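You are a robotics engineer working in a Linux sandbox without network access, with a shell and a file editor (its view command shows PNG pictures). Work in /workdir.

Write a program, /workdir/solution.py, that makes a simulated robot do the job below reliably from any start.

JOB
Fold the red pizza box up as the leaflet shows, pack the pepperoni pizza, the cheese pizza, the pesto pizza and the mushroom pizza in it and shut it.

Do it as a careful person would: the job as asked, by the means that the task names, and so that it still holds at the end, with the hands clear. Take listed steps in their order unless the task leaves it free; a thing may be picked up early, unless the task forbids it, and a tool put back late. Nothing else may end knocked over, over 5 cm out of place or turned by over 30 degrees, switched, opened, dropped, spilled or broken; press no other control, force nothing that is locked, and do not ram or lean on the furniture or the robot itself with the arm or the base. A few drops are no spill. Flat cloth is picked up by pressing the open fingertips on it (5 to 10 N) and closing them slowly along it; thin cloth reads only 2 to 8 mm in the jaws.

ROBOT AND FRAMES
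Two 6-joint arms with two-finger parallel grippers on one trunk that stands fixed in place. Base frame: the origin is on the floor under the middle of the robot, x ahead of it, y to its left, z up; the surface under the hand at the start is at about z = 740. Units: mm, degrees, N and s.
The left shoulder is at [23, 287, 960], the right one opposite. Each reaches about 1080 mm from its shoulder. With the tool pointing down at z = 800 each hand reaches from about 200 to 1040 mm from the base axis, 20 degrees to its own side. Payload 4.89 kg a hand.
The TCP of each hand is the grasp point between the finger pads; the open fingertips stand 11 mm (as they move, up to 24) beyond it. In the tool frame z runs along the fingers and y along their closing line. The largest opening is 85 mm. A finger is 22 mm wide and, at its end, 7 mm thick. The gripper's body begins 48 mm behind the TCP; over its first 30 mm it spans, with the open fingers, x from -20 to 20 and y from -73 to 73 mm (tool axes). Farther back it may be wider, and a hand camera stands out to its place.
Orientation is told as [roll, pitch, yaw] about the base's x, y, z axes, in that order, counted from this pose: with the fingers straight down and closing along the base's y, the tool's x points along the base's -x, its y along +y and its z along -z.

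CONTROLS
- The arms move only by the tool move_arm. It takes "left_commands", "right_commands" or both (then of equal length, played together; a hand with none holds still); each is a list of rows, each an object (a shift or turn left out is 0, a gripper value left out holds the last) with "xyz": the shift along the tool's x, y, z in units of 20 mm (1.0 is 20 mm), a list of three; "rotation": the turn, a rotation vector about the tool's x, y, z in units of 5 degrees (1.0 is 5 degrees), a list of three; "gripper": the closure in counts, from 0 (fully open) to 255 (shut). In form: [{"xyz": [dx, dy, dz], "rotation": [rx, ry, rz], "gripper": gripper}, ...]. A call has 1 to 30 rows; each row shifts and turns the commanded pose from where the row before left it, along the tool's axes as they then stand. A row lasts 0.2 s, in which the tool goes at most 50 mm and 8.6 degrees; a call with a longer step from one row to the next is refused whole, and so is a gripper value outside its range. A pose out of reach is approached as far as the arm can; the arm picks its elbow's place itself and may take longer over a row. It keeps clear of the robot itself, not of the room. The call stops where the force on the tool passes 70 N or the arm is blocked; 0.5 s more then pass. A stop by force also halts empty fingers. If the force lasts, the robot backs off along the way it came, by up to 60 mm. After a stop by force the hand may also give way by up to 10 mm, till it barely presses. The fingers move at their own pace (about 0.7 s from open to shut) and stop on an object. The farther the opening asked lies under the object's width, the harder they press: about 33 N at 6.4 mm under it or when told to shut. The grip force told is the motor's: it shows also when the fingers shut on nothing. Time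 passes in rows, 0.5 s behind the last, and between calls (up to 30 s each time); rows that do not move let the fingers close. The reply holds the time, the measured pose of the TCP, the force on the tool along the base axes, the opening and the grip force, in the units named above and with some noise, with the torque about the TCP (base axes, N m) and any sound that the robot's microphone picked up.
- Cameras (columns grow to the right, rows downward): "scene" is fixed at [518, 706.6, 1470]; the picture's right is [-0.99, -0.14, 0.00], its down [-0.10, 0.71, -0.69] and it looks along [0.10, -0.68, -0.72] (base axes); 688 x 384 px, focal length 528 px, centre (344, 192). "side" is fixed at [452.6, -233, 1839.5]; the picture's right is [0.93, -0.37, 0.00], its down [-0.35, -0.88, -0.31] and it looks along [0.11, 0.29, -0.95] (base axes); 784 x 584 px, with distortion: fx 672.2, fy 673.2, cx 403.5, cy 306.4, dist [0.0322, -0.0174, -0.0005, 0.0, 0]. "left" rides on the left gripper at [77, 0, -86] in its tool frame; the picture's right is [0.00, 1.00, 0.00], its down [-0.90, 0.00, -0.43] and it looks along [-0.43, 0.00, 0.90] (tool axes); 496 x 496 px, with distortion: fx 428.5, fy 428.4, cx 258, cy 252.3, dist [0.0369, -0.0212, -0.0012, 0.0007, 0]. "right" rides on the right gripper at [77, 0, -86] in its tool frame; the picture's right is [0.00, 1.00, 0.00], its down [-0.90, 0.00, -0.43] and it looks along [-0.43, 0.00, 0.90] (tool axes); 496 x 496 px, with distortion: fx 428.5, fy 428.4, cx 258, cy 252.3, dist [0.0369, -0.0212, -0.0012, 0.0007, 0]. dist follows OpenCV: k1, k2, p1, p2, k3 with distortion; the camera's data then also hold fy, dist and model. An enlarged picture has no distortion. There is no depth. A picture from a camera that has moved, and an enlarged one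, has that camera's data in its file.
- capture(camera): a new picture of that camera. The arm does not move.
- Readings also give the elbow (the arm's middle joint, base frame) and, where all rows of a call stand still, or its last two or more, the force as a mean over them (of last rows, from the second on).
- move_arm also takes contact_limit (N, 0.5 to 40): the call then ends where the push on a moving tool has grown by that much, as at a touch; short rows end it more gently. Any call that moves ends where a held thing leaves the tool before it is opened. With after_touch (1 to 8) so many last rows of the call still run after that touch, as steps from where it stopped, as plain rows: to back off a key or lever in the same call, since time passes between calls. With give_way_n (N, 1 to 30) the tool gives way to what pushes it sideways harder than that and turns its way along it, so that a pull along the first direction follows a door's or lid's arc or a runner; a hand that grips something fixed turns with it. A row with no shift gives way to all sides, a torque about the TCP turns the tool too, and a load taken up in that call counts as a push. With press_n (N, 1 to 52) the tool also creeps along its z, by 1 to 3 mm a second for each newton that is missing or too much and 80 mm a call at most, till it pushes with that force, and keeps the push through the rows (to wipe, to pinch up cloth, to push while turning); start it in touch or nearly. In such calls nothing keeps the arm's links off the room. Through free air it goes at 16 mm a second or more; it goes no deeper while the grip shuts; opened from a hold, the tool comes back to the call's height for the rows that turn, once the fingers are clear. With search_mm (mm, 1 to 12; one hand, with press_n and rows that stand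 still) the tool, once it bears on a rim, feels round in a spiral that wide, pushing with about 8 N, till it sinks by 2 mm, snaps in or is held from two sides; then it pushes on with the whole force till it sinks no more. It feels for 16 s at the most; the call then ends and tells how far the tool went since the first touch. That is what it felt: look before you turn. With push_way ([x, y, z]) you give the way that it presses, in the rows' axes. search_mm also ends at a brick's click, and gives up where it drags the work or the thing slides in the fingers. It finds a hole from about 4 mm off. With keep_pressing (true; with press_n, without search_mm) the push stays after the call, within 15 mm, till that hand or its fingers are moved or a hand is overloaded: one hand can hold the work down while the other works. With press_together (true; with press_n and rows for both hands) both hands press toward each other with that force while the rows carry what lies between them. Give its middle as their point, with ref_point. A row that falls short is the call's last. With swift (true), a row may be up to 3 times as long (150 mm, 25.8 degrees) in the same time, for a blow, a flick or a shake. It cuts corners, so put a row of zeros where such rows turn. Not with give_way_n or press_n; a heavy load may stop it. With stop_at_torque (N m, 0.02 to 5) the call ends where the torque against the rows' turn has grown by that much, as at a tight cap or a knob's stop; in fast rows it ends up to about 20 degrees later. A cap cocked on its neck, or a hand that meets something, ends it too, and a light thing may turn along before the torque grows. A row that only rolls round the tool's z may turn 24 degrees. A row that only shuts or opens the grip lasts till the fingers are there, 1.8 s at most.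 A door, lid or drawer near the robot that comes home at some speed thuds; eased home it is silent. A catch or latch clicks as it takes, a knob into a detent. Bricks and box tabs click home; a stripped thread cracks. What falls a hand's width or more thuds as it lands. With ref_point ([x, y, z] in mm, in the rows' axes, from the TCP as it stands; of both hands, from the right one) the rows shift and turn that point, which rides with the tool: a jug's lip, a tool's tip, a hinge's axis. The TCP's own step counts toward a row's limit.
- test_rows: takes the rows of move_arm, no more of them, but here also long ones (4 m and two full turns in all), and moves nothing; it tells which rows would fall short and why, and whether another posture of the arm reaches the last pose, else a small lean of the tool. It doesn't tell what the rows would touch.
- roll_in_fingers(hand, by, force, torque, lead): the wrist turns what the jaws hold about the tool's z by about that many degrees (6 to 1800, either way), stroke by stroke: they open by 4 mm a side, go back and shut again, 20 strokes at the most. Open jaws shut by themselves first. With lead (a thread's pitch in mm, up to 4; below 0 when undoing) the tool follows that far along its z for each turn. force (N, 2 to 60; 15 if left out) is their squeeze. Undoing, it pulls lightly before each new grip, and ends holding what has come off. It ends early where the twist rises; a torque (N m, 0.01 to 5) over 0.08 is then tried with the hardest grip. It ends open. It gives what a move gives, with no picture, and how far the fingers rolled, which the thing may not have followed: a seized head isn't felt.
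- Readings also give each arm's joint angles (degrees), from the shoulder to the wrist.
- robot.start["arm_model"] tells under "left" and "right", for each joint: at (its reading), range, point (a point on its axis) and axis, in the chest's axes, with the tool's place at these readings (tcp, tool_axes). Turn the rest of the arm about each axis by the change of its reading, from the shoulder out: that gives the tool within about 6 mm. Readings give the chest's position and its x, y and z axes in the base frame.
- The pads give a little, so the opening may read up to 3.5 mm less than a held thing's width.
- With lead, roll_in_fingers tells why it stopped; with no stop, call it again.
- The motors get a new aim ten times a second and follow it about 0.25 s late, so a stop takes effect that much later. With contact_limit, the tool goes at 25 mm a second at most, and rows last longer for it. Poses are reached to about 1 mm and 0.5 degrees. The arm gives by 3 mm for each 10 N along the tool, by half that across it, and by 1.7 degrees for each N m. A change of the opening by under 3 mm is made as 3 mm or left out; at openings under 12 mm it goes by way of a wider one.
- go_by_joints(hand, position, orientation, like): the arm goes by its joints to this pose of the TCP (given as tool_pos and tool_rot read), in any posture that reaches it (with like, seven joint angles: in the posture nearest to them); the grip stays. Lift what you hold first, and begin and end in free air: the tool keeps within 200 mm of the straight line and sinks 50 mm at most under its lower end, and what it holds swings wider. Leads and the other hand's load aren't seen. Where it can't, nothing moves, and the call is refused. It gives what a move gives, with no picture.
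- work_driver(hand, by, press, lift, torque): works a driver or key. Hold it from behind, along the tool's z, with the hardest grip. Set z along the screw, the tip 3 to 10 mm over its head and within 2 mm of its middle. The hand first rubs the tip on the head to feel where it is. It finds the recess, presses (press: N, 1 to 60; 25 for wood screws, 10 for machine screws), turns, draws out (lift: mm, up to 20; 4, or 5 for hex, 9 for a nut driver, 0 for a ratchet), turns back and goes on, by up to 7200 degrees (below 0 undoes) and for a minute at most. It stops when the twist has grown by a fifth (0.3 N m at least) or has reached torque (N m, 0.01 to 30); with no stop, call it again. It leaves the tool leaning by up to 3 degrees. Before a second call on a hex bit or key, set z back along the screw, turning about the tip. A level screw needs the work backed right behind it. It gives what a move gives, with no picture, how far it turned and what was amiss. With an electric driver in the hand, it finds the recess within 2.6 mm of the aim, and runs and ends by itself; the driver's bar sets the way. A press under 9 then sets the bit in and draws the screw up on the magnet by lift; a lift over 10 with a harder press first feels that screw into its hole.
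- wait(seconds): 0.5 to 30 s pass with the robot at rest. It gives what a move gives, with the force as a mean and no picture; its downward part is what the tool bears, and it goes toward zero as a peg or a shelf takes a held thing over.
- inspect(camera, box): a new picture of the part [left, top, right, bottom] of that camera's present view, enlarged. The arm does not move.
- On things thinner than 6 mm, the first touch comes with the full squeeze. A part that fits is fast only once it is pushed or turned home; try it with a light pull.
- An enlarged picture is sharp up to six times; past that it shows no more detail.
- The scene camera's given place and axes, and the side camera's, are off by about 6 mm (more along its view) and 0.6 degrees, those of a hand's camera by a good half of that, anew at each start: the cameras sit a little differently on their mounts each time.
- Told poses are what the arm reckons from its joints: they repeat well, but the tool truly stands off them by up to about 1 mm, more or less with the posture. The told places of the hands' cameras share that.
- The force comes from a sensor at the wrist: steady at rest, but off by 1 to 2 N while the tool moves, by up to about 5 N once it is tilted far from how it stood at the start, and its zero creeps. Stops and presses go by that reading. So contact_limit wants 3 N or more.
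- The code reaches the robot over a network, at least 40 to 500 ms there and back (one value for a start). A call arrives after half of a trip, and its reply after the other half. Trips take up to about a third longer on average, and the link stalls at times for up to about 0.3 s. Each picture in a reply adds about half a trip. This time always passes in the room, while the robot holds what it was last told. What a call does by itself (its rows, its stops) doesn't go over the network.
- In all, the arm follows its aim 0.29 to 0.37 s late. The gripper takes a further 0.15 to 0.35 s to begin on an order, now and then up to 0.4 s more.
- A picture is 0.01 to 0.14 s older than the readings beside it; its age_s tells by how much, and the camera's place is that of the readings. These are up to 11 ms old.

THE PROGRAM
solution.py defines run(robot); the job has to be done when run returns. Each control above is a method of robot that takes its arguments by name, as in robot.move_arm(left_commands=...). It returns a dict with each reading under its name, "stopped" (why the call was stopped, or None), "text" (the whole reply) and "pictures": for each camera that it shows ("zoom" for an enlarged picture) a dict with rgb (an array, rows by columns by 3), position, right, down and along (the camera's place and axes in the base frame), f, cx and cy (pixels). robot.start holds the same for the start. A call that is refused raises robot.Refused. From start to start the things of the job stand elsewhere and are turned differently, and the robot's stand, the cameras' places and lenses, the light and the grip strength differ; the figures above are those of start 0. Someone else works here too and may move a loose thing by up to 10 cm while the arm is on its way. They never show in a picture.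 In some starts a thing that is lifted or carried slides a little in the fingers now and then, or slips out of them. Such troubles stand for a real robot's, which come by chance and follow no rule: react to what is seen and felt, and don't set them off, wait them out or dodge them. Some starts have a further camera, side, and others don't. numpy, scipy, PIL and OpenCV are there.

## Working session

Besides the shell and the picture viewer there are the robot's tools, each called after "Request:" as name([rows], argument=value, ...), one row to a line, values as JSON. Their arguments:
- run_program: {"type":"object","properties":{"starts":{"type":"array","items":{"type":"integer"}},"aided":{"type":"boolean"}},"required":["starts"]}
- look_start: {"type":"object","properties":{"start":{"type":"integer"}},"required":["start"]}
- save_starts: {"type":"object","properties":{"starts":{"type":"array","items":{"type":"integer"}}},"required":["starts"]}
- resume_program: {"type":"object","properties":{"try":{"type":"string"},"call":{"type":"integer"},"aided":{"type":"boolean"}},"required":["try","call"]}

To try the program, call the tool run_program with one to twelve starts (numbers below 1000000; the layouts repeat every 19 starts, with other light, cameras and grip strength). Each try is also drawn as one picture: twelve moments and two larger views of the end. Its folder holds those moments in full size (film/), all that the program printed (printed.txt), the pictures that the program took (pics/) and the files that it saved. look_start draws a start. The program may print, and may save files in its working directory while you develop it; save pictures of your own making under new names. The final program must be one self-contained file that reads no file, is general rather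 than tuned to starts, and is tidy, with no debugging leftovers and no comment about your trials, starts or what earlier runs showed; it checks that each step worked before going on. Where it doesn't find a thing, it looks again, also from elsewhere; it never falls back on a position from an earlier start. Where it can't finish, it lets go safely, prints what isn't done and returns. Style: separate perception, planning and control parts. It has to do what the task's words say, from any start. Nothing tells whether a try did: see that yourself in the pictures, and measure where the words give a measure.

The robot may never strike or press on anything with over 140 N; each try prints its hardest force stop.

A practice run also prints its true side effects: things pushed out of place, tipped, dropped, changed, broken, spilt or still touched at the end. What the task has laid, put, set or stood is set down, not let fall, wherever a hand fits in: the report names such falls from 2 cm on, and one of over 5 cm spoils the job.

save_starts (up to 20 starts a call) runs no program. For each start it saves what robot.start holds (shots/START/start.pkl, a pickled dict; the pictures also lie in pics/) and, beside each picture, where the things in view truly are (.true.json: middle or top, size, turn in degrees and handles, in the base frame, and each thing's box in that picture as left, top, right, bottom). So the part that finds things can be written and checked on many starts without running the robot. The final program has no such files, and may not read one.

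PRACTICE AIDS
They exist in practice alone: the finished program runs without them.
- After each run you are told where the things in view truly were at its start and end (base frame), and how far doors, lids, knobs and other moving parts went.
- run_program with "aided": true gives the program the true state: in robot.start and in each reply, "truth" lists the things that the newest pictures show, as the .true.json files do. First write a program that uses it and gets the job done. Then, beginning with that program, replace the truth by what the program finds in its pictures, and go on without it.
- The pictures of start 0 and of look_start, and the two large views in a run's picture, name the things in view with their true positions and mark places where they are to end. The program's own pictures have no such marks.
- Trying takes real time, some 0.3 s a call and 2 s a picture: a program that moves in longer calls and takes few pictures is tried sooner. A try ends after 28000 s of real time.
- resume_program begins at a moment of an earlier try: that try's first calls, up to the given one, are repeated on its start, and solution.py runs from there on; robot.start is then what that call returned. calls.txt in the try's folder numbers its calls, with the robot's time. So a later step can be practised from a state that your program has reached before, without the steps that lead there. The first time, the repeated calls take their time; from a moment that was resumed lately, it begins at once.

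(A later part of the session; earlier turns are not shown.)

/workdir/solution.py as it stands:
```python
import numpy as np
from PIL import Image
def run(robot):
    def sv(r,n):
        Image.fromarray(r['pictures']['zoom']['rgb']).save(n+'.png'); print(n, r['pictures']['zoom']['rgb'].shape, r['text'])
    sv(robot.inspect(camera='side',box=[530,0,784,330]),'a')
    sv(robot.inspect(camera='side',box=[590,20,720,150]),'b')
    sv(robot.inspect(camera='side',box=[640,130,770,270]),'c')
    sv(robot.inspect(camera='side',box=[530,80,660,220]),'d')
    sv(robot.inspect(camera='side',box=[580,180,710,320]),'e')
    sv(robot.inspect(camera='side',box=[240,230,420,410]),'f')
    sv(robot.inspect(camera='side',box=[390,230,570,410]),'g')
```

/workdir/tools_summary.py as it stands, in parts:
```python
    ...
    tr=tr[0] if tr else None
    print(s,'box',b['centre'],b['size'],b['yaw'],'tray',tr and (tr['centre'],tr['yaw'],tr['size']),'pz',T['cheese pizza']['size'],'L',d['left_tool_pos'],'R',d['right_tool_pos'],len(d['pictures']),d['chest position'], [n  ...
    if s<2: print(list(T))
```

Request:
run_program(starts=[0], aided=true)

```text
start 0: the program ran to its end; ended at 4 s after 7 calls; force stops 0; side effects: none; picture: runs/002_start0/film.png
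truly, at the start (base frame, mm): red pizza box middle [496.0, 100.0, 741.0], turned -105.0 degrees; pepperoni pizza middle [626.0, -300.0, 753.0], turned 74.0 degrees; red pizza box inside top [498.0, 99.0, 743.0], turned -105.0 degrees; cheese pizza middle [650.0, -216.0, 753.0], turned 114.0 degrees; pesto pizza middle [541.0, -276.0, 753.0], turned 154.0 degrees; mushroom pizza middle [566.0, -191.0, 753.0], turned -166.0 degrees; red pizza box left back ear middle [626.0, 170.0, 741.0], turned to 0.0 degrees (shut 90.0, open 0.0); red pizza box back wall middle [600.0, 72.0, 741.0], turned to -0.0 degrees (shut 90.0, open 0.0); red pizza box left lid wing middle [725.0, 133.0, 741.0], turned to 0.0 degrees (shut 90.0, open 0.0); red pizza box lid middle [698.0, 45.0, 741.0], turned to 0.0 degrees (shut 90.0, open 0.0); red pizza box left side middle [523.0, 198.0, 741.0], turned to 0.0 degrees (shut 90.0, open 0.0); red pizza box right back ear middle [572.0, -27.0, 741.0], turned to 0.0 degrees (shut 90.0, open 0.0); red pizza box right lid wing middle [676.0, -45.0, 741.0], turned to 0.0 degrees (shut 90.0, open 0.0); red pizza box lid flap middle [792.0, 19.0, 741.0], turned to 0.0 degrees (shut 90.0, open 0.0); red pizza box right side middle [469.0, 1.0, 741.0], turned to 0.0 degrees (shut 90.0, open 0.0); pizza project tray middle [596.0, -246.0, 748.0], turned 74.0 degrees
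truly, at the end (base frame, mm): red pizza box middle [496.0, 100.0, 741.0], turned -105.0 degrees; pepperoni pizza middle [626.0, -300.0, 753.0], turned 74.0 degrees; red pizza box inside top [498.0, 99.0, 743.0], turned -105.0 degrees; cheese pizza middle [650.0, -216.0, 753.0], turned 114.0 degrees; pesto pizza middle [541.0, -276.0, 753.0], turned 154.0 degrees; mushroom pizza middle [566.0, -191.0, 753.0], turned -166.0 degrees; red pizza box left back ear middle [626.0, 170.0, 741.0], turned to 0.0 degrees (shut 90.0, open 0.0); red pizza box back wall middle [600.0, 72.0, 741.0], turned to -0.0 degrees (shut 90.0, open 0.0); red pizza box left lid wing middle [725.0, 133.0, 741.0], turned to 0.0 degrees (shut 90.0, open 0.0); red pizza box lid middle [698.0, 45.0, 741.0], turned to 0.0 degrees (shut 90.0, open 0.0); red pizza box left side middle [523.0, 198.0, 741.0], turned to 0.0 degrees (shut 90.0, open 0.0); red pizza box right back ear middle [572.0, -27.0, 741.0], turned to 0.0 degrees (shut 90.0, open 0.0); red pizza box right lid wing middle [676.0, -45.0, 741.0], turned to 0.0 degrees (shut 90.0, open 0.0); red pizza box lid flap middle [792.0, 19.0, 741.0], turned to 0.0 degrees (shut 90.0, open 0.0); red pizza box right side middle [469.0, 1.0, 741.0], turned to 0.0 degrees (shut 90.0, open 0.0); pizza project tray middle [596.0, -246.0, 748.0], turned 74.0 degrees
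truly, parts that move: red pizza box left back ear turns from 90 (shut) to 0 (open) degrees: 0 at the start, 0 to 0 on the way, 0 at the end; red pizza box back wall turns from 90 (shut) to 0 (open) degrees: -0 at the start, -0 to -0 on the way, -0 at the end; red pizza box left lid wing turns from 90 (shut) to 0 (open) degrees: 0 at the start, 0 to 0 on the way, 0 at the end; red pizza box lid turns from 90 (shut) to 0 (open) degrees: 0 at the start, 0 to 0 on the way, 0 at the end; red pizza box left side turns from 90 (shut) to 0 (open) degrees: 0 at the start, 0 to 0 on the way, 0 at the end; red pizza box right back ear turns from 90 (shut) to 0 (open) degrees: 0 at the start, 0 to 0 on the way, 0 at the end; red pizza box right lid wing turns from 90 (shut) to 0 (open) degrees: 0 at the start, 0 to 0 on the way, 0 at the end; red pizza box lid flap turns from 90 (shut) to 0 (open) degrees: 0 at the start, 0 to 0 on the way, 0 at the end
a (585, 784, 3) 1.79 times; it has an f, cx and cy of its own
b (585, 784, 3) 4.54 times; it has an f, cx and cy of its own
c (585, 784, 3) 4.20 times; it has an f, cx and cy of its own
d (585, 784, 3) 4.20 times; it has an f, cx and cy of its own
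e (585, 784, 3) 4.20 times; it has an f, cx and cy of its own
f (585, 784, 3) 3.25 times; it has an f, cx and cy of its own
g (585, 784, 3) 3.25 times; it has an f, cx and cy of its own
```

```bash
cd /workdir; ls -R runs/002_start0; cat runs/002_start0/calls.txt
```

```text
runs/002_start0:
a.png
b.png
c.png
calls.txt
d.png
e.png
f.png
film
film.png
g.png
pics
printed.txt
solution.py

runs/002_start0/film:
00_0s.png
01_0s.png
02_0s.png
03_0s.png
04_0s.png
05_0s.png
06_4s.png
07_4s.png
08_4s.png
09_4s.png
10_4s.png
11_4s.png

runs/002_start0/pics:
000_left.json
000_left.png
000_right.json
000_right.png
000_scene.json
000_scene.png
000_side.json
000_side.png
001_zoom.json
001_zoom.png
002_zoom.json
002_zoom.png
003_zoom.json
003_zoom.png
004_zoom.json
004_zoom.png
005_zoom.json
005_zoom.png
006_zoom.json
006_zoom.png
007_zoom.json
007_zoom.png
1 0.2 s inspect
2 0.8 s inspect
3 1.5 s inspect
4 2.1 s inspect
5 2.8 s inspect
6 3.5 s inspect
7 4.1 s inspect
```

View /workdir/runs/002_start0/a.png

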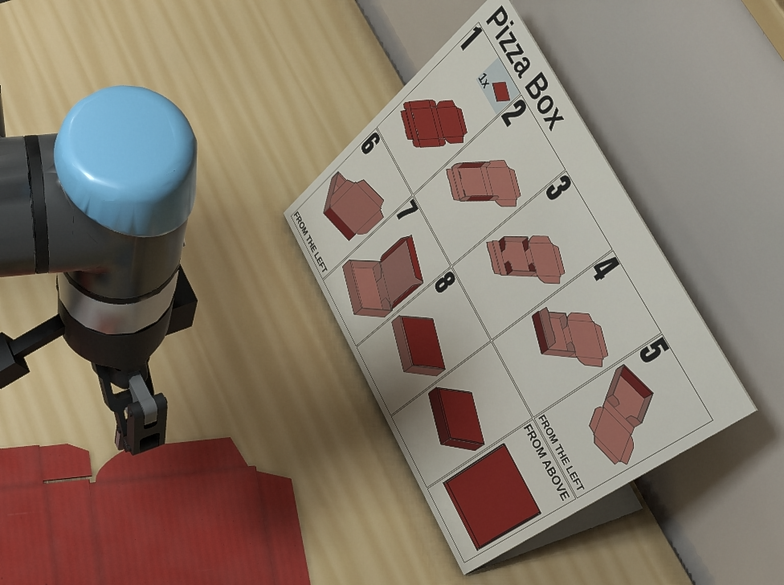

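View /workdir/runs/002_start0/b.png

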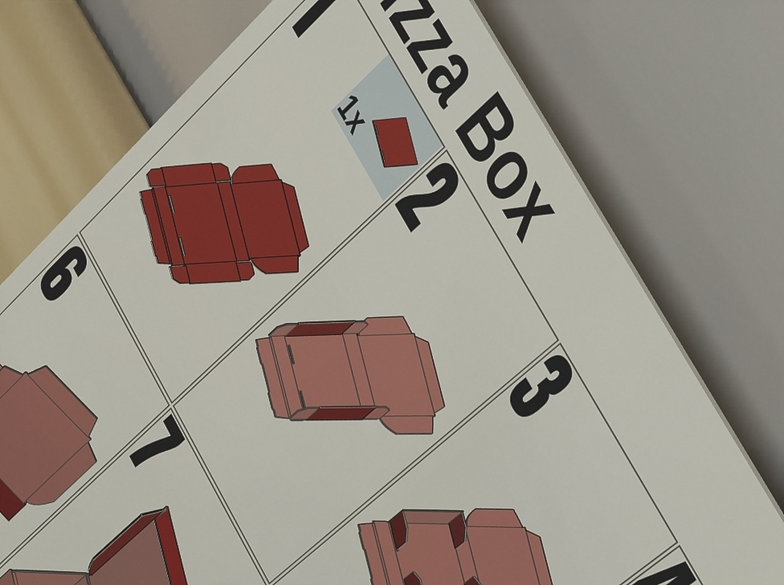

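View /workdir/runs/002_start0/c.png

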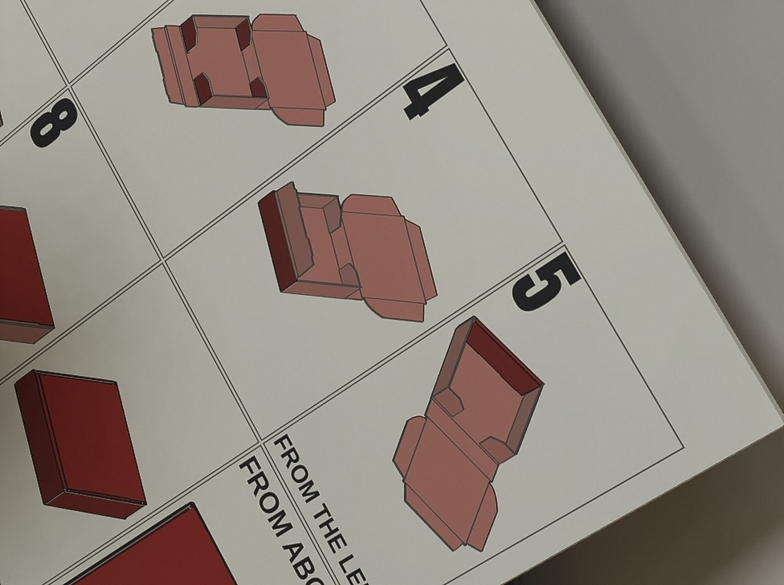

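View /workdir/runs/002_start0/d.png

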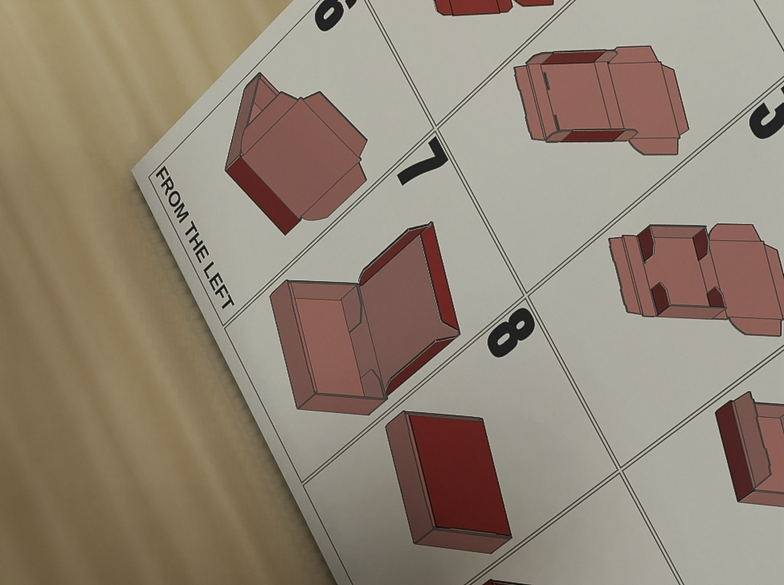

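View /workdir/runs/002_start0/f.png

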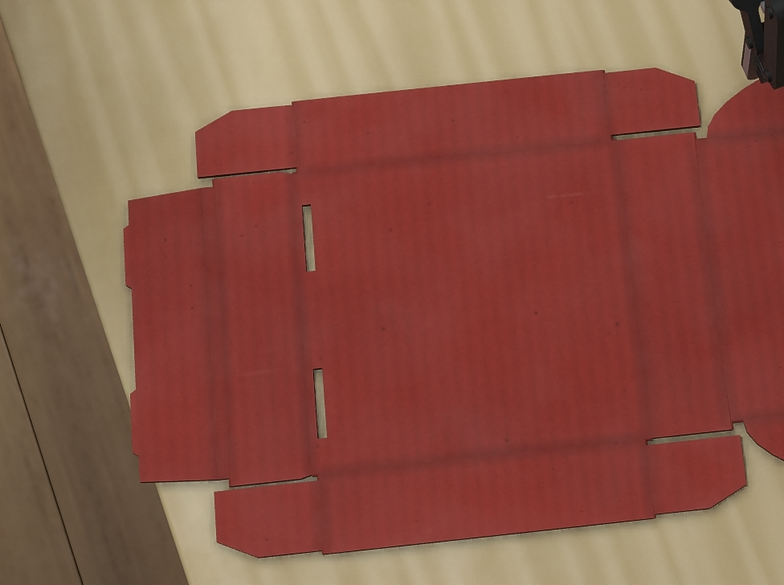

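View /workdir/runs/002_start0/g.png

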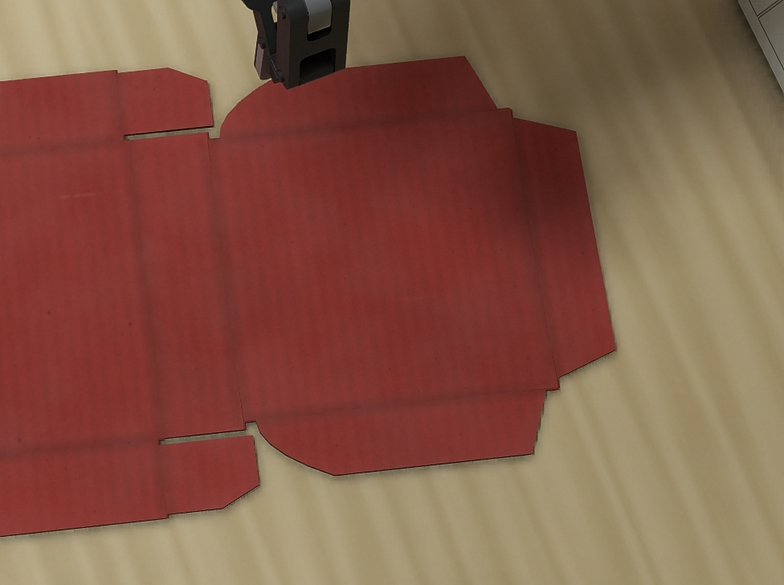

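View /workdir/runs/002_start0/film.png

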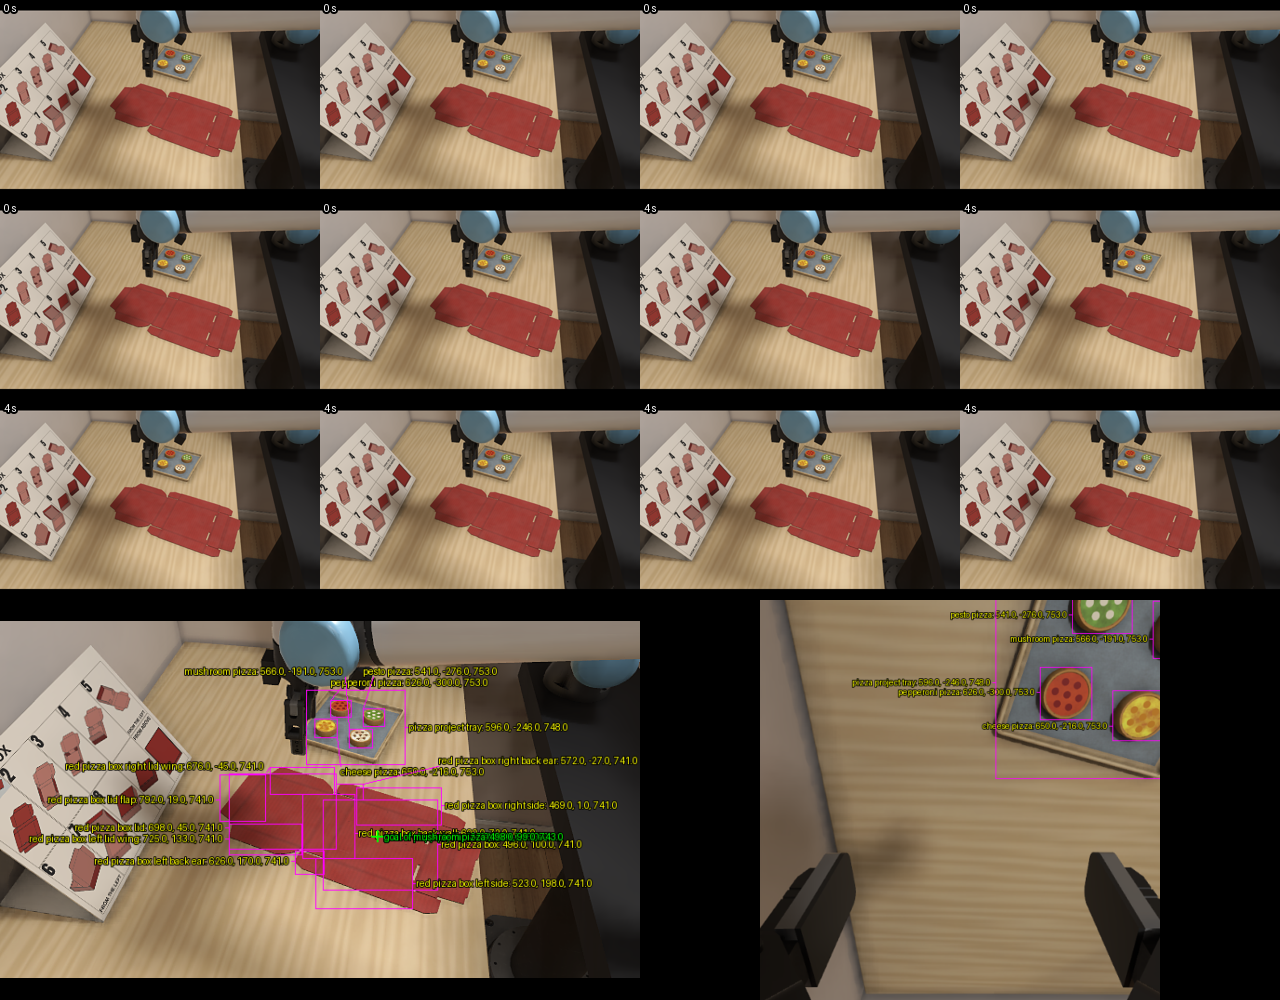

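```bash
cd /workdir; cat > tools_geom.py <<'E'
import json,pickle,numpy as np,collections
A=collections.defaultdict(lambda: collections.defaultdict(list))
for s in range(19):
    T={}
    for c in ['scene','side','left','right']:
        try:
            for t in json.load(open(f'shots/{s}/pics/000_{c}.true.json'))['things']: T[t['name']]=t
        except Exception as e: pass
    b=T['red pizza box']
    # yaw from the axes
    ys=[]
    a=np.radians(b['yaw']); R=np.array([[np.cos(a),-np.sin(a),0],[np.sin(a),np.cos(a),0],[0,0,1]])
    c=np.array(b['centre']); c[2]=740
    for n,t in T.items():
        if 'box' in n:
            for k in ['centre','pivot','top']:
                if k in t: A[n][k].append(R.T@(np.array(t[k])-c))
            if 'handles' in t: A[n]['h'].append(R.T@(np.array(t['handles'][0])-c))
            if 'axis' in t: A[n]['axis'].append(R.T@np.array(t['axis']))
            if 'shut_open' in t: A[n]['so'].append(np.array(t['shut_open']))
        elif s<19 and n not in A and 'pizza' not in n: print(s,n)
for n in A:
    print(n,{k:(np.round(np.mean(v,0),1).tolist(),len(v)) for k,v in A[n].items()})
E
python3 tools_geom.py
```

```text
red pizza box {'centre': ([0.0, 0.0, 1.0], 19)}
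red pizza box inside {'top': ([0.1, 1.8, 3.0], 19)}
red pizza box left back ear {'centre': ([-101.9, 106.7, 1.0], 19), 'pivot': ([-102.7, 83.4, 1.0], 19), 'h': ([-93.4, 123.7, 1.0], 19), 'axis': ([1.0, 0.0, 0.0], 19), 'so': ([90.0, 0.0], 19)}
red pizza box back wall {'centre': ([0.1, 107.2, 1.0], 19), 'pivot': ([0.1, 86.7, 1.0], 19), 'axis': ([1.0, 0.0, 0.0], 19), 'so': ([90.0, 0.0], 19)}
red pizza box left lid wing {'centre': ([-92.7, 212.1, 1.0], 14), 'pivot': ([-77.0, 209.4, 1.0], 14), 'h': ([-102.1, 220.8, 1.0], 14), 'axis': ([-0.0, 1.0, 0.0], 14), 'so': ([90.0, 0.0], 14)}
red pizza box lid {'centre': ([-0.2, 209.2, 1.0], 14), 'pivot': ([0.1, 127.6, 1.0], 14), 'axis': ([1.0, 0.0, 0.0], 14), 'so': ([90.0, 0.0], 14)}
red pizza box left side {'centre': ([-102.2, -0.0, 1.0], 18), 'pivot': ([-81.4, 0.1, 1.0], 18), 'axis': ([-0.0, 1.0, 0.0], 18), 'so': ([90.0, 0.0], 18)}
red pizza box right back ear {'centre': ([102.0, 106.7, 1.0], 16), 'pivot': ([102.8, 83.3, 1.0], 16), 'h': ([97.7, 123.8, 1.0], 16), 'axis': ([1.0, 0.0, 0.0], 16), 'so': ([90.0, 0.0], 16)}
red pizza box right lid wing {'centre': ([92.4, 212.0, 1.0], 11), 'pivot': ([76.8, 209.6, 1.0], 11), 'h': ([101.7, 221.0, 1.0], 11), 'axis': ([0.0, -1.0, 0.0], 11), 'so': ([90.0, 0.0], 11)}
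red pizza box lid flap {'centre': ([-0.2, 306.7, 1.0], 7), 'pivot': ([-0.2, 290.5, 1.0], 7), 'h': ([-0.3, 315.7, 1.0], 7), 'axis': ([1.0, 0.0, 0.0], 7), 'so': ([90.0, 0.0], 7)}
red pizza box right side {'centre': ([102.2, 0.1, 1.0], 15), 'pivot': ([81.6, 0.1, 1.0], 15), 'axis': ([0.0, -1.0, 0.0], 15), 'so': ([90.0, 0.0], 15)}
red pizza box right front ear {'centre': ([102.2, -108.5, 1.0], 7), 'pivot': ([102.9, -83.3, 1.0], 7), 'h': ([98.0, -128.3, 1.0], 7), 'axis': ([-1.0, -0.0, 0.0], 7), 'so': ([90.0, 0.0], 7)}
red pizza box front wall {'centre': ([0.1, -107.2, 1.0], 13), 'pivot': ([0.0, -86.4, 1.0], 13), 'axis': ([-1.0, 0.0, 0.0], 13), 'so': ([90.0, 0.0], 13)}
red pizza box wall top {'centre': ([0.1, -131.0, 1.0], 9), 'pivot': ([0.0, -127.4, 1.0], 9), 'axis': ([-1.0, -0.0, 0.0], 9), 'so': ([90.0, 0.0], 9)}
red pizza box left front ear {'centre': ([-101.7, -108.6, 1.0], 9), 'pivot': ([-102.6, -83.1, 1.0], 9), 'h': ([-93.3, -128.3, 1.0], 9), 'axis': ([-1.0, -0.0, 0.0], 9), 'so': ([90.0, 0.0], 9)}
red pizza box inner wall {'centre': ([-0.1, -154.7, 1.0], 6), 'pivot': ([-0.1, -134.5, 1.0], 6), 'h': ([-0.2, -166.7, 1.0], 6), 'axis': ([-1.0, 0.0, 0.0], 6), 'so': ([90.0, 0.0], 6)}
pizza box leaflet {'centre': ([122.8, 388.4, 133.0], 3)}
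```

```bash
mkdir -p /workdir/dev; cd /workdir; cat > dev/lib0.py <<'E'
import numpy as np, time
from PIL import Image
from scipy.spatial.transform import Rotation as Rot
R0=np.diag([-1.,1.,-1.])
np.set_printoptions(precision=1,suppress=True,linewidth=200)
def rz(a): return Rot.from_euler('z',a,degrees=True).as_matrix()
def rx(a): return Rot.from_euler('x',a,degrees=True).as_matrix()
def ry(a): return Rot.from_euler('y',a,degrees=True).as_matrix()
class Rob:
    def __init__(s,robot):
        s.r=robot; s.last=robot.start; s.truth={}; s.take(robot.start)
    def take(s,r):
        if 'left_tool_pos' in r: s.last=r
        tr=r.get('truth')
        if tr:
            if isinstance(tr,dict): tr=tr.get('things',[])
            s.fresh=set()
            for t in tr: s.truth[t['name']]=t; s.fresh.add(t['name'])
        return r
    def pose(s,h):
        return np.array(s.last[h+'_tool_pos'],float), Rot.from_euler('xyz',s.last[h+'_tool_rot'],degrees=True).as_matrix()@R0
    def force(s,h): return np.array(s.last[h+'_force'],float)
    def rows(s,h,wps,step=40,astep=7):
        p,R=s.pose(h); out=[]
        for w in wps:
            q=np.array(w[0],float); Q=w[1] if w[1] is not None else R
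            g=w[2] if len(w)>2 else None
            st=w[3] if len(w)>3 else step
            rv=Rot.from_matrix(R.T@Q).as_rotvec(degrees=True)
            n=max(1,int(np.ceil(max(np.linalg.norm(q-p)/st,np.linalg.norm(rv)/astep))))
            dR=Rot.from_rotvec(rv/n,degrees=True).as_matrix(); d=(q-p)/n
            for i in range(n):
                row={'xyz':(R.T@d/20).tolist(),'rotation':(rv/n/5).tolist()}
                if g is not None: row['gripper']=int(g)
                out.append(row); R=R@dR
            p=q;R=Q
        return out
    def go(s,h,wps,step=40,astep=7,**kw):
        rows=s.rows(h,wps,step,astep)
        for i in range(0,len(rows),30):
            r=s.take(s.r.move_arm(**{h+'_commands':rows[i:i+30]},**kw))
            if r['stopped']: break
        return r
    def zoom(s,cam,P,half,name):
        c=s.r.start['pictures'].get(cam) if cam in s.r.start.get('pictures',{}) else None
        c=c or s.cams[cam]
        d=np.array(P)-c['position']; z=d@c['along']
        u=c['cx']+c['f']*(d@c['right'])/z; v=c['cy']+c['f']*(d@c['down'])/z; k=c['f']*half/z
        H,W=c['rgb'].shape[:2]
        r=s.take(s.r.inspect(camera=cam,box=[int(max(0,u-k)),int(max(0,v-k*.6)),int(min(W,u+k)),int(min(H,v+k*.6))]))
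        Image.fromarray(r['pictures']['zoom']['rgb']).save(name+'.png')
    def ang(s):
        return {n.replace('red pizza box ',''):t['now'] for n,t in s.truth.items() if 'now' in t and n in s.fresh and abs(t['now'])>0.5}
E
cat > dev/e1.py <<'E'
def run(robot):
    b=Rob(robot)
    print(type(robot.start.get('truth')), dir(robot))
    box=b.truth['red pizza box']; C=np.array(box['centre']); C[2]=740; B=rz(box['yaw'])
    W=lambda x,y,z: C+B@np.array([x,y,z],float)
    yaw=box['yaw']+90
    RL=rz(yaw)@R0
    t=time.time()
    r=b.go('left',[(W(-40,0,60),RL,255)]); print(r['text'], list(r['pictures']), time.time()-t, r.keys())
    r=b.go('left',[(W(-40,0,10),RL)],contact_limit=5); print(r['text'])
    p,R=b.pose('left')
    r=b.go('left',[(p-[0,0,3],RL)]); print(b.pose('left')[0],b.force('left'))
    r=b.go('left',[(b.pose('left')[0],None)]*3); print(b.pose('left')[0],b.force('left'))
    r=b.go('left',[(b.pose('left')[0],None)]*3); print(b.pose('left')[0],b.force('left'))
    r=b.go('left',[(b.pose('left')[0],None)]*3,press_n=15,keep_pressing=True); print(r['text'])
    # right: table height beside the right side
    RR=rz(yaw)@R0
    r=b.go('right',[(W(132,0,160),RR,255),(W(132,0,40),RR,255)]); print(b.pose('right')[0],b.force('right'),b.force('left'))
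    r=b.go('right',[(W(132,0,10),RR)],contact_limit=4); print(r['text'])
    r=b.take(robot.wait(seconds=1)); print(r['text'])
    b.zoom('scene',W(120,0,20),120,'z1')
E
cat dev/lib0.py dev/e1.py > solution.py
```

```text
(no output)
```

Request:
run_program(starts=[0], aided=true)

```text
start 0: the program ran to its end; ended at 19 s after 10 calls; force stops 0; side effects: pizza box is still touched; picture: runs/003_start0/film.png
truly, at the start (base frame, mm): red pizza box middle [496.0, 100.0, 741.0], turned -105.0 degrees; pepperoni pizza middle [626.0, -300.0, 753.0], turned 74.0 degrees; red pizza box inside top [498.0, 99.0, 743.0], turned -105.0 degrees; cheese pizza middle [650.0, -216.0, 753.0], turned 114.0 degrees; pesto pizza middle [541.0, -276.0, 753.0], turned 154.0 degrees; mushroom pizza middle [566.0, -191.0, 753.0], turned -166.0 degrees; red pizza box left back ear middle [626.0, 170.0, 741.0], turned to 0.0 degrees (shut 90.0, open 0.0); red pizza box back wall middle [600.0, 72.0, 741.0], turned to -0.0 degrees (shut 90.0, open 0.0); red pizza box left lid wing middle [725.0, 133.0, 741.0], turned to 0.0 degrees (shut 90.0, open 0.0); red pizza box lid middle [698.0, 45.0, 741.0], turned to 0.0 degrees (shut 90.0, open 0.0); red pizza box left side middle [523.0, 198.0, 741.0], turned to 0.0 degrees (shut 90.0, open 0.0); red pizza box right back ear middle [572.0, -27.0, 741.0], turned to 0.0 degrees (shut 90.0, open 0.0); red pizza box right lid wing middle [676.0, -45.0, 741.0], turned to 0.0 degrees (shut 90.0, open 0.0); red pizza box lid flap middle [792.0, 19.0, 741.0], turned to 0.0 degrees (shut 90.0, open 0.0); red pizza box right side middle [469.0, 1.0, 741.0], turned to 0.0 degrees (shut 90.0, open 0.0); pizza project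 tray middle [596.0, -246.0, 748.0], turned 74.0 degrees
truly, at the end (base frame, mm): red pizza box middle [496.0, 100.0, 741.0], turned -105.0 degrees; pepperoni pizza middle [626.0, -300.0, 753.0], turned 74.0 degrees; red pizza box inside top [498.0, 99.0, 743.0], turned -105.0 degrees; cheese pizza middle [650.0, -216.0, 753.0], turned 114.0 degrees; pesto pizza middle [541.0, -276.0, 753.0], turned 154.0 degrees; mushroom pizza middle [566.0, -191.0, 753.0], turned -166.0 degrees; red pizza box right side middle [469.0, 1.0, 741.0], turned to 0.0 degrees (shut 90.0, open 0.0); red pizza box left side middle [523.0, 198.0, 741.0], turned to 0.0 degrees (shut 90.0, open 0.0); red pizza box right back ear middle [572.0, -27.0, 741.0], turned to 0.0 degrees (shut 90.0, open 0.0); red pizza box right front ear middle [364.0, 30.0, 742.0], turned to -0.0 degrees (shut 90.0, open 0.0); red pizza box back wall middle [600.0, 71.0, 741.0], turned to 0.0 degrees (shut 90.0, open 0.0); red pizza box front wall middle [393.0, 128.0, 741.0], turned to 0.0 degrees (shut 90.0, open 0.0); red pizza box left back ear middle [626.0, 170.0, 741.0], turned to 0.0 degrees (shut 90.0, open 0.0); red pizza box left front ear middle [418.0, 227.0, 742.0], turned to 0.0 degrees (shut 90.0, open 0.0); red pizza box wall top middle [370.0, 134.0, 742.0], turned to -0.0 degrees (shut 90.0, open 0.0); red pizza box inner wall middle [347.0, 140.0, 742.0], turned to -0.0 degrees (shut 90.0, open 0.0)
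truly, parts that move: red pizza box left back ear turns from 90 (shut) to 0 (open) degrees: 0 at the start, 0 to 0 on the way, 0 at the end; red pizza box back wall turns from 90 (shut) to 0 (open) degrees: -0 at the start, -0 to -0 on the way, 0 at the end; red pizza box left lid wing turns from 90 (shut) to 0 (open) degrees: 0 at the start, 0 to 0 on the way, 0 at the end; red pizza box lid turns from 90 (shut) to 0 (open) degrees: 0 at the start, 0 to 0 on the way, 0 at the end; red pizza box left side turns from 90 (shut) to 0 (open) degrees: 0 at the start, 0 to 0 on the way, 0 at the end; red pizza box right back ear turns from 90 (shut) to 0 (open) degrees: 0 at the start, 0 to 0 on the way, 0 at the end; red pizza box right lid wing turns from 90 (shut) to 0 (open) degrees: 0 at the start, 0 to 0 on the way, 0 at the end; red pizza box lid flap turns from 90 (shut) to 0 (open) degrees: 0 at the start, 0 to 0 on the way, 0 at the end
1.8, 15.8]
left_mean force: [-2.73, 1.6, 13.69]
left_still pressing with: 15
left_torque: [0.01, 0.15, 0.0]
left_grip_width: 0.0
left_grasp_force: 22.7
left_joint angles: [17.6, 27.6, 0.0, 119.3, 146.9, 90.1, 2.4]
left_elbow: [246.1, 354.0, 1337.0]
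right_tool_pos: [645.6, -403.1, 1052.9]
right_tool_rot: [0.0, 0.0, 0.0]
right_force: [-0.2, 0.0, -0.2]
right_mean force: [-0.12, 0.06, 0.02]
right_torque: [0.0, -0.03, 0.0]
right_grip_width: 85.1
right_grasp_force: 0.1
right_joint angles: [-11.6, 11.8, 0.0, 90.1, 102.0, 90.0, -11.6]
right_elbow: [146.9, -431.0, 1376.0]
left joints allow a turn about the tool's z of: [170.0, -170.0]
chest position: [-0.2, 0.1, 960.1]
chest axes: [[1.0, 0.0, 0.0003], [0.0, 1.0, 0.0], [-0.0003, 0.0, 1.0]]
[461.8 -27.2 780.5] [-0.4  0.5 -0.1] [-3.   1.8 16. ]
t: 16.7
left_tool_pos: [506.9, 138.4, 766.5]
left_tool_rot: [0.1, -0.1, -15.2]
left_force: [-2.8, 1.7, 15.2]
left_still pressing with: 15
left_torque: [-0.01, 0.12, -0.01]
left_grip_width: 0.0
left_grasp_force: 22.4
left_joint angles: [17.6, 27.6, 0.0, 119.3, 147.0, 90.1, 2.3]
left_elbow: [246.1, 354.0, 1337.0]
right_tool_pos: [462.5, -28.5, 764.0]
right_tool_rot: [0.2, 0.0, -14.9]
right_force: [0.2, 0.9, 0.2]
right_torque: [-0.11, 0.01, 0.02]
right_grip_width: 0.0
right_grasp_force: 26.7
right_joint angles: [30.3, 30.8, 0.0, 113.7, 144.6, 89.9, 45.2]
right_elbow: [244.0, -303.9, 1325.0]
right joints allow a turn about the tool's z of: [130.0, -220.0]
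chest position: [-0.2, 0.1, 960.1]
chest axes: [[1.0, 0.0, 0.0003], [0.0, 1.0, 0.0], [-0.0003, 0.0, 1.0]]
stopped in row 1 (right hand): the force on the tool changed by as much as was asked; the commanded pose now lies on the row's line, as far along as the tool got
t: 18.4
left_tool_pos: [506.9, 138.4, 766.5]
left_tool_rot: [0.1, -0.1, -15.2]
left_force: [-2.8, 1.7, 15.9]
left_mean force: [-2.9, 1.59, 15.76]
left_still pressing with: 15
left_torque: [-0.03, 0.13, -0.01]
left_grip_width: 0.0
left_grasp_force: 23.1
left_joint angles: [17.6, 27.6, 0.0, 119.3, 147.0, 90.1, 2.3]
left_elbow: [246.1, 354.0, 1337.0]
right_tool_pos: [462.3, -28.5, 764.1]
right_tool_rot: [0.2, 0.0, -14.9]
right_force: [-0.1, 0.8, -0.1]
right_mean force: [0.02, 0.8, -0.05]
right_torque: [-0.11, -0.01, 0.01]
right_grip_width: 0.0
right_grasp_force: 26.5
right_joint angles: [30.3, 30.8, 0.0, 113.8, 144.7, 89.9, 45.2]
right_elbow: [244.0, -303.9, 1325.0]
chest position: [-0.2, 0.1, 960.1]
chest axes: [[1.0, 0.0, 0.0003], [0.0, 1.0, 0.0], [-0.0003, 0.0, 1.0]]
```

```bash
cd /workdir; d=$(ls -d runs/* | tail -1); echo $d; cat $d/printed.txt | cut -c1-400; cat $d/calls.txt; ls $d/pics
```

```text
runs/003_start0
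<class 'list'> ['Refused', '__class__', '__delattr__', '__dict__', '__dir__', '__doc__', '__eq__', '__firstlineno__', '__format__', '__ge__', '__getattr__', '__getattribute__', '__getstate__', '__gt__', '__hash__', '__init__', '__init_subclass__', '__le__', '__lt__', '__module__', '__ne__', '__new__', '__reduce__', '__reduce_ex__', '__repr__', '__setattr__', '__sizeof__', '__static_attributes__', 
t: 2.3
left_tool_pos: [506.1, 138.2, 799.4]
left_tool_rot: [0.1, -0.1, -14.7]
left_force: [0.3, -0.3, 0.8]
left_torque: [0.06, 0.03, -0.01]
left_grip_width: 0.0
left_grasp_force: 26.2
left_joint angles: [17.6, 23.4, 0.0, 118.6, 142.0, 90.1, 2.9]
left_elbow: [219.0, 361.9, 1350.0]
right_tool_pos: [645.9, -403.1, 1052.7]
right_tool_rot: [0.0, 0.0, 0.0]
right_force: [-0.1, 0.0, 0.1]
right_torque: [0.0, -0.02, 0.0]
right_grip_width: 85.1
right_grasp_force: 0.1
right_joint angles: [-11.6, 11.8, 0.0, 90.1, 102.0, 90.0, -11.6]
right_elbow: [146.9, -431.0, 1376.0]
left joints allow a turn about the tool's z of: [170.0, -170.0]
chest position: [0.1, 0.1, 960.1]
chest axes: [[1.0, 0.0, 0.0], [0.0, 1.0, 0.0], [0.0, 0.0, 1.0]] [] 0.567084789276123 dict_keys(['stopped', 'text', 't', 'left_tool_pos', 'left_tool_rot', 'left_force', 'left_torque', 'left_grip_width', 'left_grasp_force', 'left_joint angles', 'left_elbow', 'right_tool_pos', 'right_tool_rot', 'right_force', 'right_torque', 'right_grip_width', 'right_grasp_force', 'right_joint angles', 'right_elbow'
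t: 4.9
left_tool_pos: [506.8, 138.5, 766.8]
left_tool_rot: [0.1, 0.0, -15.2]
left_force: [0.4, 0.0, 1.7]
left_torque: [-0.04, 0.06, 0.0]
left_grip_width: 0.0
left_grasp_force: 23.2
left_joint angles: [17.6, 27.5, 0.0, 119.3, 146.9, 90.1, 2.3]
left_elbow: [245.1, 354.1, 1337.0]
right_tool_pos: [646.0, -403.1, 1052.6]
right_tool_rot: [0.0, 0.0, 0.0]
right_force: [-0.2, 0.1, -0.3]
right_torque: [-0.02, -0.02, 0.0]
right_grip_width: 85.1
right_grasp_force: 0.0
right_joint angles: [-11.6, 11.9, 0.0, 90.1, 102.0, 90.0, -11.6]
right_elbow: [146.9, -431.0, 1376.0]
left joints allow a turn about the tool's z of: [170.0, -170.0]
chest position: [0.1, 0.1, 960.1]
chest axes: [[1.0, 0.0, 0.0], [0.0, 1.0, 0.0], [0.0, 0.0, 1.0]]
stopped in row 2 (left hand): the force on the tool changed by as much as was asked; the commanded pose now lies on the row's line, as far along as the tool got
[506.8 138.5 766.6] [-1.5  0.8  8. ]
[506.8 138.5 766.6] [-1.2  1.   7.8]
[506.8 138.5 766.6] [-1.1  0.7  8.2]
t: 10.7
left_tool_pos: [506.8, 138.4, 766.5]
left_tool_rot: [0.1, -0.1, -15.2]
left_force: [-3.1, 1.8, 15.8]
left_mean force: [-2.73, 1.6, 13.69]
left_still pressing with: 15
left_torque: [0.01, 0.15, 0.0]
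left_grip_width: 0.0
left_grasp_force: 22.7
left_joint angles: [17.6, 27.6, 0.0, 119.3, 146.9, 90.1, 2.4]
left_elbow: [246.1, 354.0, 1337.0]
right_tool_pos: [645.6, -403.1, 1052.9]
right_tool_rot: [0.0, 0.0, 0.0]
right_force: [-0.2, 0.0, -0.2]
right_mean force: [-0.12, 0.06, 0.02]
right_torque: [0.0, -0.03, 0.0]
right_grip_width: 85.1
right_grasp_force: 0.1
right_joint angles: [-11.6, 11.8, 0.0, 90.1, 102.0, 90.0, -11.6]
right_elbow: [146.9, -431.0, 1376.0]
left joints allow a turn about the tool's z of: [170.0, -170.0]
chest position: [-0.2, 0.1, 960.1]
chest axes: [[1.0, 0.0, 0.0003], [0.0, 1.0, 0.0], [-0.0003, 0.0, 1.0]]
[461.8 -27.2 780.5] [-0.4  0.5 -0.1] [-3.   1.8 16. ]
t: 16.7
left_tool_pos: [506.9, 138.4, 766.5]
left_tool_rot: [0.1, -0.1, -15.2]
left_force: [-2.8, 1.7, 15.2]
left_still pressing with: 15
left_torque: [-0.01, 0.12, -0.01]
left_grip_width: 0.0
left_grasp_force: 22.4
left_joint angles: [17.6, 27.6, 0.0, 119.3, 147.0, 90.1, 2.3]
left_elbow: [246.1, 354.0, 1337.0]
right_tool_pos: [462.5, -28.5, 764.0]
right_tool_rot: [0.2, 0.0, -14.9]
right_force: [0.2, 0.9, 0.2]
right_torque: [-0.11, 0.01, 0.02]
right_grip_width: 0.0
right_grasp_force: 26.7
right_joint angles: [30.3, 30.8, 0.0, 113.7, 144.6, 89.9, 45.2]
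right_elbow: [244.0, -303.9, 1325.0]
right joints allow a turn about the tool's z of: [130.0, -220.0]
chest position: [-0.2, 0.1, 960.1]
chest axes: [[1.0, 0.0, 0.0003], [0.0, 1.0, 0.0], [-0.0003, 0.0, 1.0]]
stopped in row 1 (right hand): the force on the tool changed by as much as was asked; the commanded pose now lies on the row's line, as far along as the tool got
t: 18.4
left_tool_pos: [506.9, 138.4, 766.5]
left_tool_rot: [0.1, -0.1, -15.2]
left_force: [-2.8, 1.7, 15.9]
left_mean force: [-2.9, 1.59, 15.76]
left_still pressing with: 15
left_torque: [-0.03, 0.13, -0.01]
left_grip_width: 0.0
left_grasp_force: 23.1
left_joint angles: [17.6, 27.6, 0.0, 119.3, 147.0, 90.1, 2.3]
left_elbow: [246.1, 354.0, 1337.0]
right_tool_pos: [462.3, -28.5, 764.1]
right_tool_rot: [0.2, 0.0, -14.9]
right_force: [-0.1, 0.8, -0.1]
right_mean force: [0.02, 0.8, -0.05]
right_torque: [-0.11, -0.01, 0.01]
right_grip_width: 0.0
right_grasp_force: 26.5
right_joint angles: [30.3, 30.8, 0.0, 113.8, 144.7, 89.9, 45.2]
right_elbow: [244.0, -303.9, 1325.0]
chest position: [-0.2, 0.1, 960.1]
chest axes: [[1.0, 0.0, 0.0003], [0.0, 1.0, 0.0], [-0.0003, 0.0, 1.0]]
1 2.3 s move_arm
2 4.9 s move_arm
3 6.0 s move_arm
4 7.6 s move_arm
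5 9.2 s move_arm
6 10.7 s move_arm
7 14.7 s move_arm
8 16.7 s move_arm
9 18.4 s wait
10 18.7 s inspect
000_left.json
000_left.png
000_right.json
000_right.png
000_scene.json
000_scene.png
000_side.json
000_side.png
012_zoom.json
012_zoom.png
```

```bash
cd /workdir; cat > dev/lib0.py <<'E'
import numpy as np, time
from PIL import Image
from scipy.spatial.transform import Rotation as Rot
R0=np.diag([-1.,1.,-1.])
np.set_printoptions(precision=1,suppress=True,linewidth=200)
LOG=open('log.txt','w')
def log(*a): print(*a,file=LOG,flush=True)
def rz(a): return Rot.from_euler('z',a,degrees=True).as_matrix()
def rx(a): return Rot.from_euler('x',a,degrees=True).as_matrix()
def ry(a): return Rot.from_euler('y',a,degrees=True).as_matrix()
def cs(a): return np.cos(np.radians(a)),np.sin(np.radians(a))
class Rob:
    def __init__(s,robot):
        s.r=robot; s.last=robot.start; s.truth={}; s.fresh=set(); s.take(robot.start); s.cmd={}; s.cams=dict(robot.start.get('pictures',{}))
        if 'left_tool_pos' not in robot.start: s.take(robot.wait(seconds=0.5))
        for h in('left','right'): s.sync(h)
    def sync(s,h): s.cmd[h]=s.pose(h)
    def take(s,r):
        if 'left_tool_pos' in r: s.last=r
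        tr=r.get('truth')
        if tr:
            s.fresh=set()
            for t in tr: s.truth[t['name']]=t; s.fresh.add(t['name'])
        return r
    def pose(s,h):
        return np.array(s.last[h+'_tool_pos'],float), Rot.from_euler('xyz',s.last[h+'_tool_rot'],degrees=True).as_matrix()@R0
    def force(s,h): return np.array(s.last.get(h+'_mean force',s.last[h+'_force']),float)
    def rows(s,h,wps,step=40,astep=7):
        p,R=s.cmd[h]; out=[]
        for w in wps:
            q=np.array(w[0],float) if w[0] is not None else p; Q=w[1] if w[1] is not None else R
            g=w[2] if len(w)>2 else None
            st=w[3] if len(w)>3 else step
            rv=Rot.from_matrix(R.T@Q).as_rotvec(degrees=True)
            n=max(1,int(np.ceil(max(np.linalg.norm(q-p)/st,np.linalg.norm(rv)/astep))))
            dR=Rot.from_rotvec(rv/n,degrees=True).as_matrix(); d=(q-p)/n
            for i in range(n):
                row={'xyz':(R.T@d/20).tolist(),'rotation':(rv/n/5).tolist()}
                if g is not None: row['gripper']=int(g)
                out.append(row); R=R@dR
            p=q;R=Q
        s.cmd[h]=(p,R)
        return out
    def go(s,h,wps,step=40,astep=7,**kw):
        return s.go2({h:wps},step,astep,**kw)
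    def go2(s,W,step=40,astep=7,**kw):
        rows={h:s.rows(h,w,step,astep) for h,w in W.items()}
        n=max(map(len,rows.values()))
        for h in rows: rows[h]+=[{'xyz':[0,0,0]}]*(n-len(rows[h]))
        for i in range(0,n,30):
            r=s.take(s.r.move_arm(**{h+'_commands':rows[h][i:i+30] for h in rows},**kw))
            extra=[l for l in r['text'].split('\n') if not l.startswith(('left','right','chest','t:'))]
            if extra: log('  #',extra)
            if r['stopped']:
                for h in rows: s.sync(h)
                break
        if 'press_n' in kw:
            for h in rows: s.sync(h)
        return r
    def zoom(s,cam,P,half,name):
        if cam not in s.cams: s.cams[cam]=s.take(s.r.capture(camera=cam))['pictures'][cam]
        c=s.cams[cam]
        d=np.array(P)-c['position']; z=d@c['along']
        u=c['cx']+c['f']*(d@c['right'])/z; v=c['cy']+c['f']*(d@c['down'])/z; k=c['f']*half/z
        H,W=c['rgb'].shape[:2]
        r=s.take(s.r.inspect(camera=cam,box=[int(max(0,u-k)),int(max(0,v-k*H/W)),int(min(W,u+k)),int(min(H,v+k*H/W))]))
        Image.fromarray(r['pictures']['zoom']['rgb']).save(name+'.png')
    def cap(s,cam,name):
        r=s.take(s.r.capture(camera=cam)); Image.fromarray(r['pictures'][cam]['rgb']).save(name+'.png'); return r['pictures'][cam]
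    def ang(s):
        return {n.replace('red pizza box ',''):t['now'] for n,t in s.truth.items() if 'now' in t and n in s.fresh and abs(t['now'])>0.5}
E
cat > dev/e1.py <<'E'
def run(robot):
    b=Rob(robot)
    box=b.truth['red pizza box']; C=np.array(box['centre']); C[2]=740; B=rz(box['yaw'])
    W=lambda x,y,z: C+B@np.array([x,y,z],float)
    def st(tag,h='right'): log(tag,B.T@(b.pose(h)[0]-C),B.T@b.force(h),b.ang(),b.truth['red pizza box']['centre'])
    yaw=box['yaw']+90
    RL=rz(yaw)@R0
    r=b.go('left',[(W(-60,0,60),RL,255),(W(-60,0,30),RL,255)])
    r=b.go('left',[(None,None)]*3,press_n=15,keep_pressing=True)
    RR=rz(yaw)@R0
    r=b.go('right',[(W(136,0,160),RR,255),(W(136,0,30),RR,255)]); st('above')
    r=b.go('right',[(W(136,0,24.5),RR),(None,None),(None,None)]); st('down')
    for x in [132,130,129,128,127,126]:
        r=b.go('right',[(W(x,0,24.5),RR),(None,None),(None,None)]); st(x)
    b.zoom('scene',W(120,0,20),120,'z1')
    for a in [5,10,15,20,30,45,60,75,90]:
        c,s_=cs(a); L=41.5-3.5*max(0,1-a/20)
        x=81.5+L*c+7; z=min(L*s_,25)+24.5
        r=b.go('right',[(W(x,0,z),RR),(None,None),(None,None)]); st(('arc',a))
        if a in(20,90): b.zoom('scene',W(120,0,20),120,'z%d'%a)
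    r=b.go('right',[(W(140,0,50),RR),(None,None),(None,None)],step=10); st('released')
    b.take(robot.wait(seconds=5)); st('5s')
    b.take(robot.wait(seconds=20)); st('25s')
    b.zoom('scene',W(120,0,20),120,'zend')
E
cat dev/lib0.py dev/e1.py > solution.py; cat > last.sh <<'E'
#!/bin/bash
d=$(ls -d /workdir/runs/* | tail -1); echo $d; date; cat $d/log.txt | cut -c1-${1:-300}
E
chmod +x last.sh
```

```text
(no output)
```

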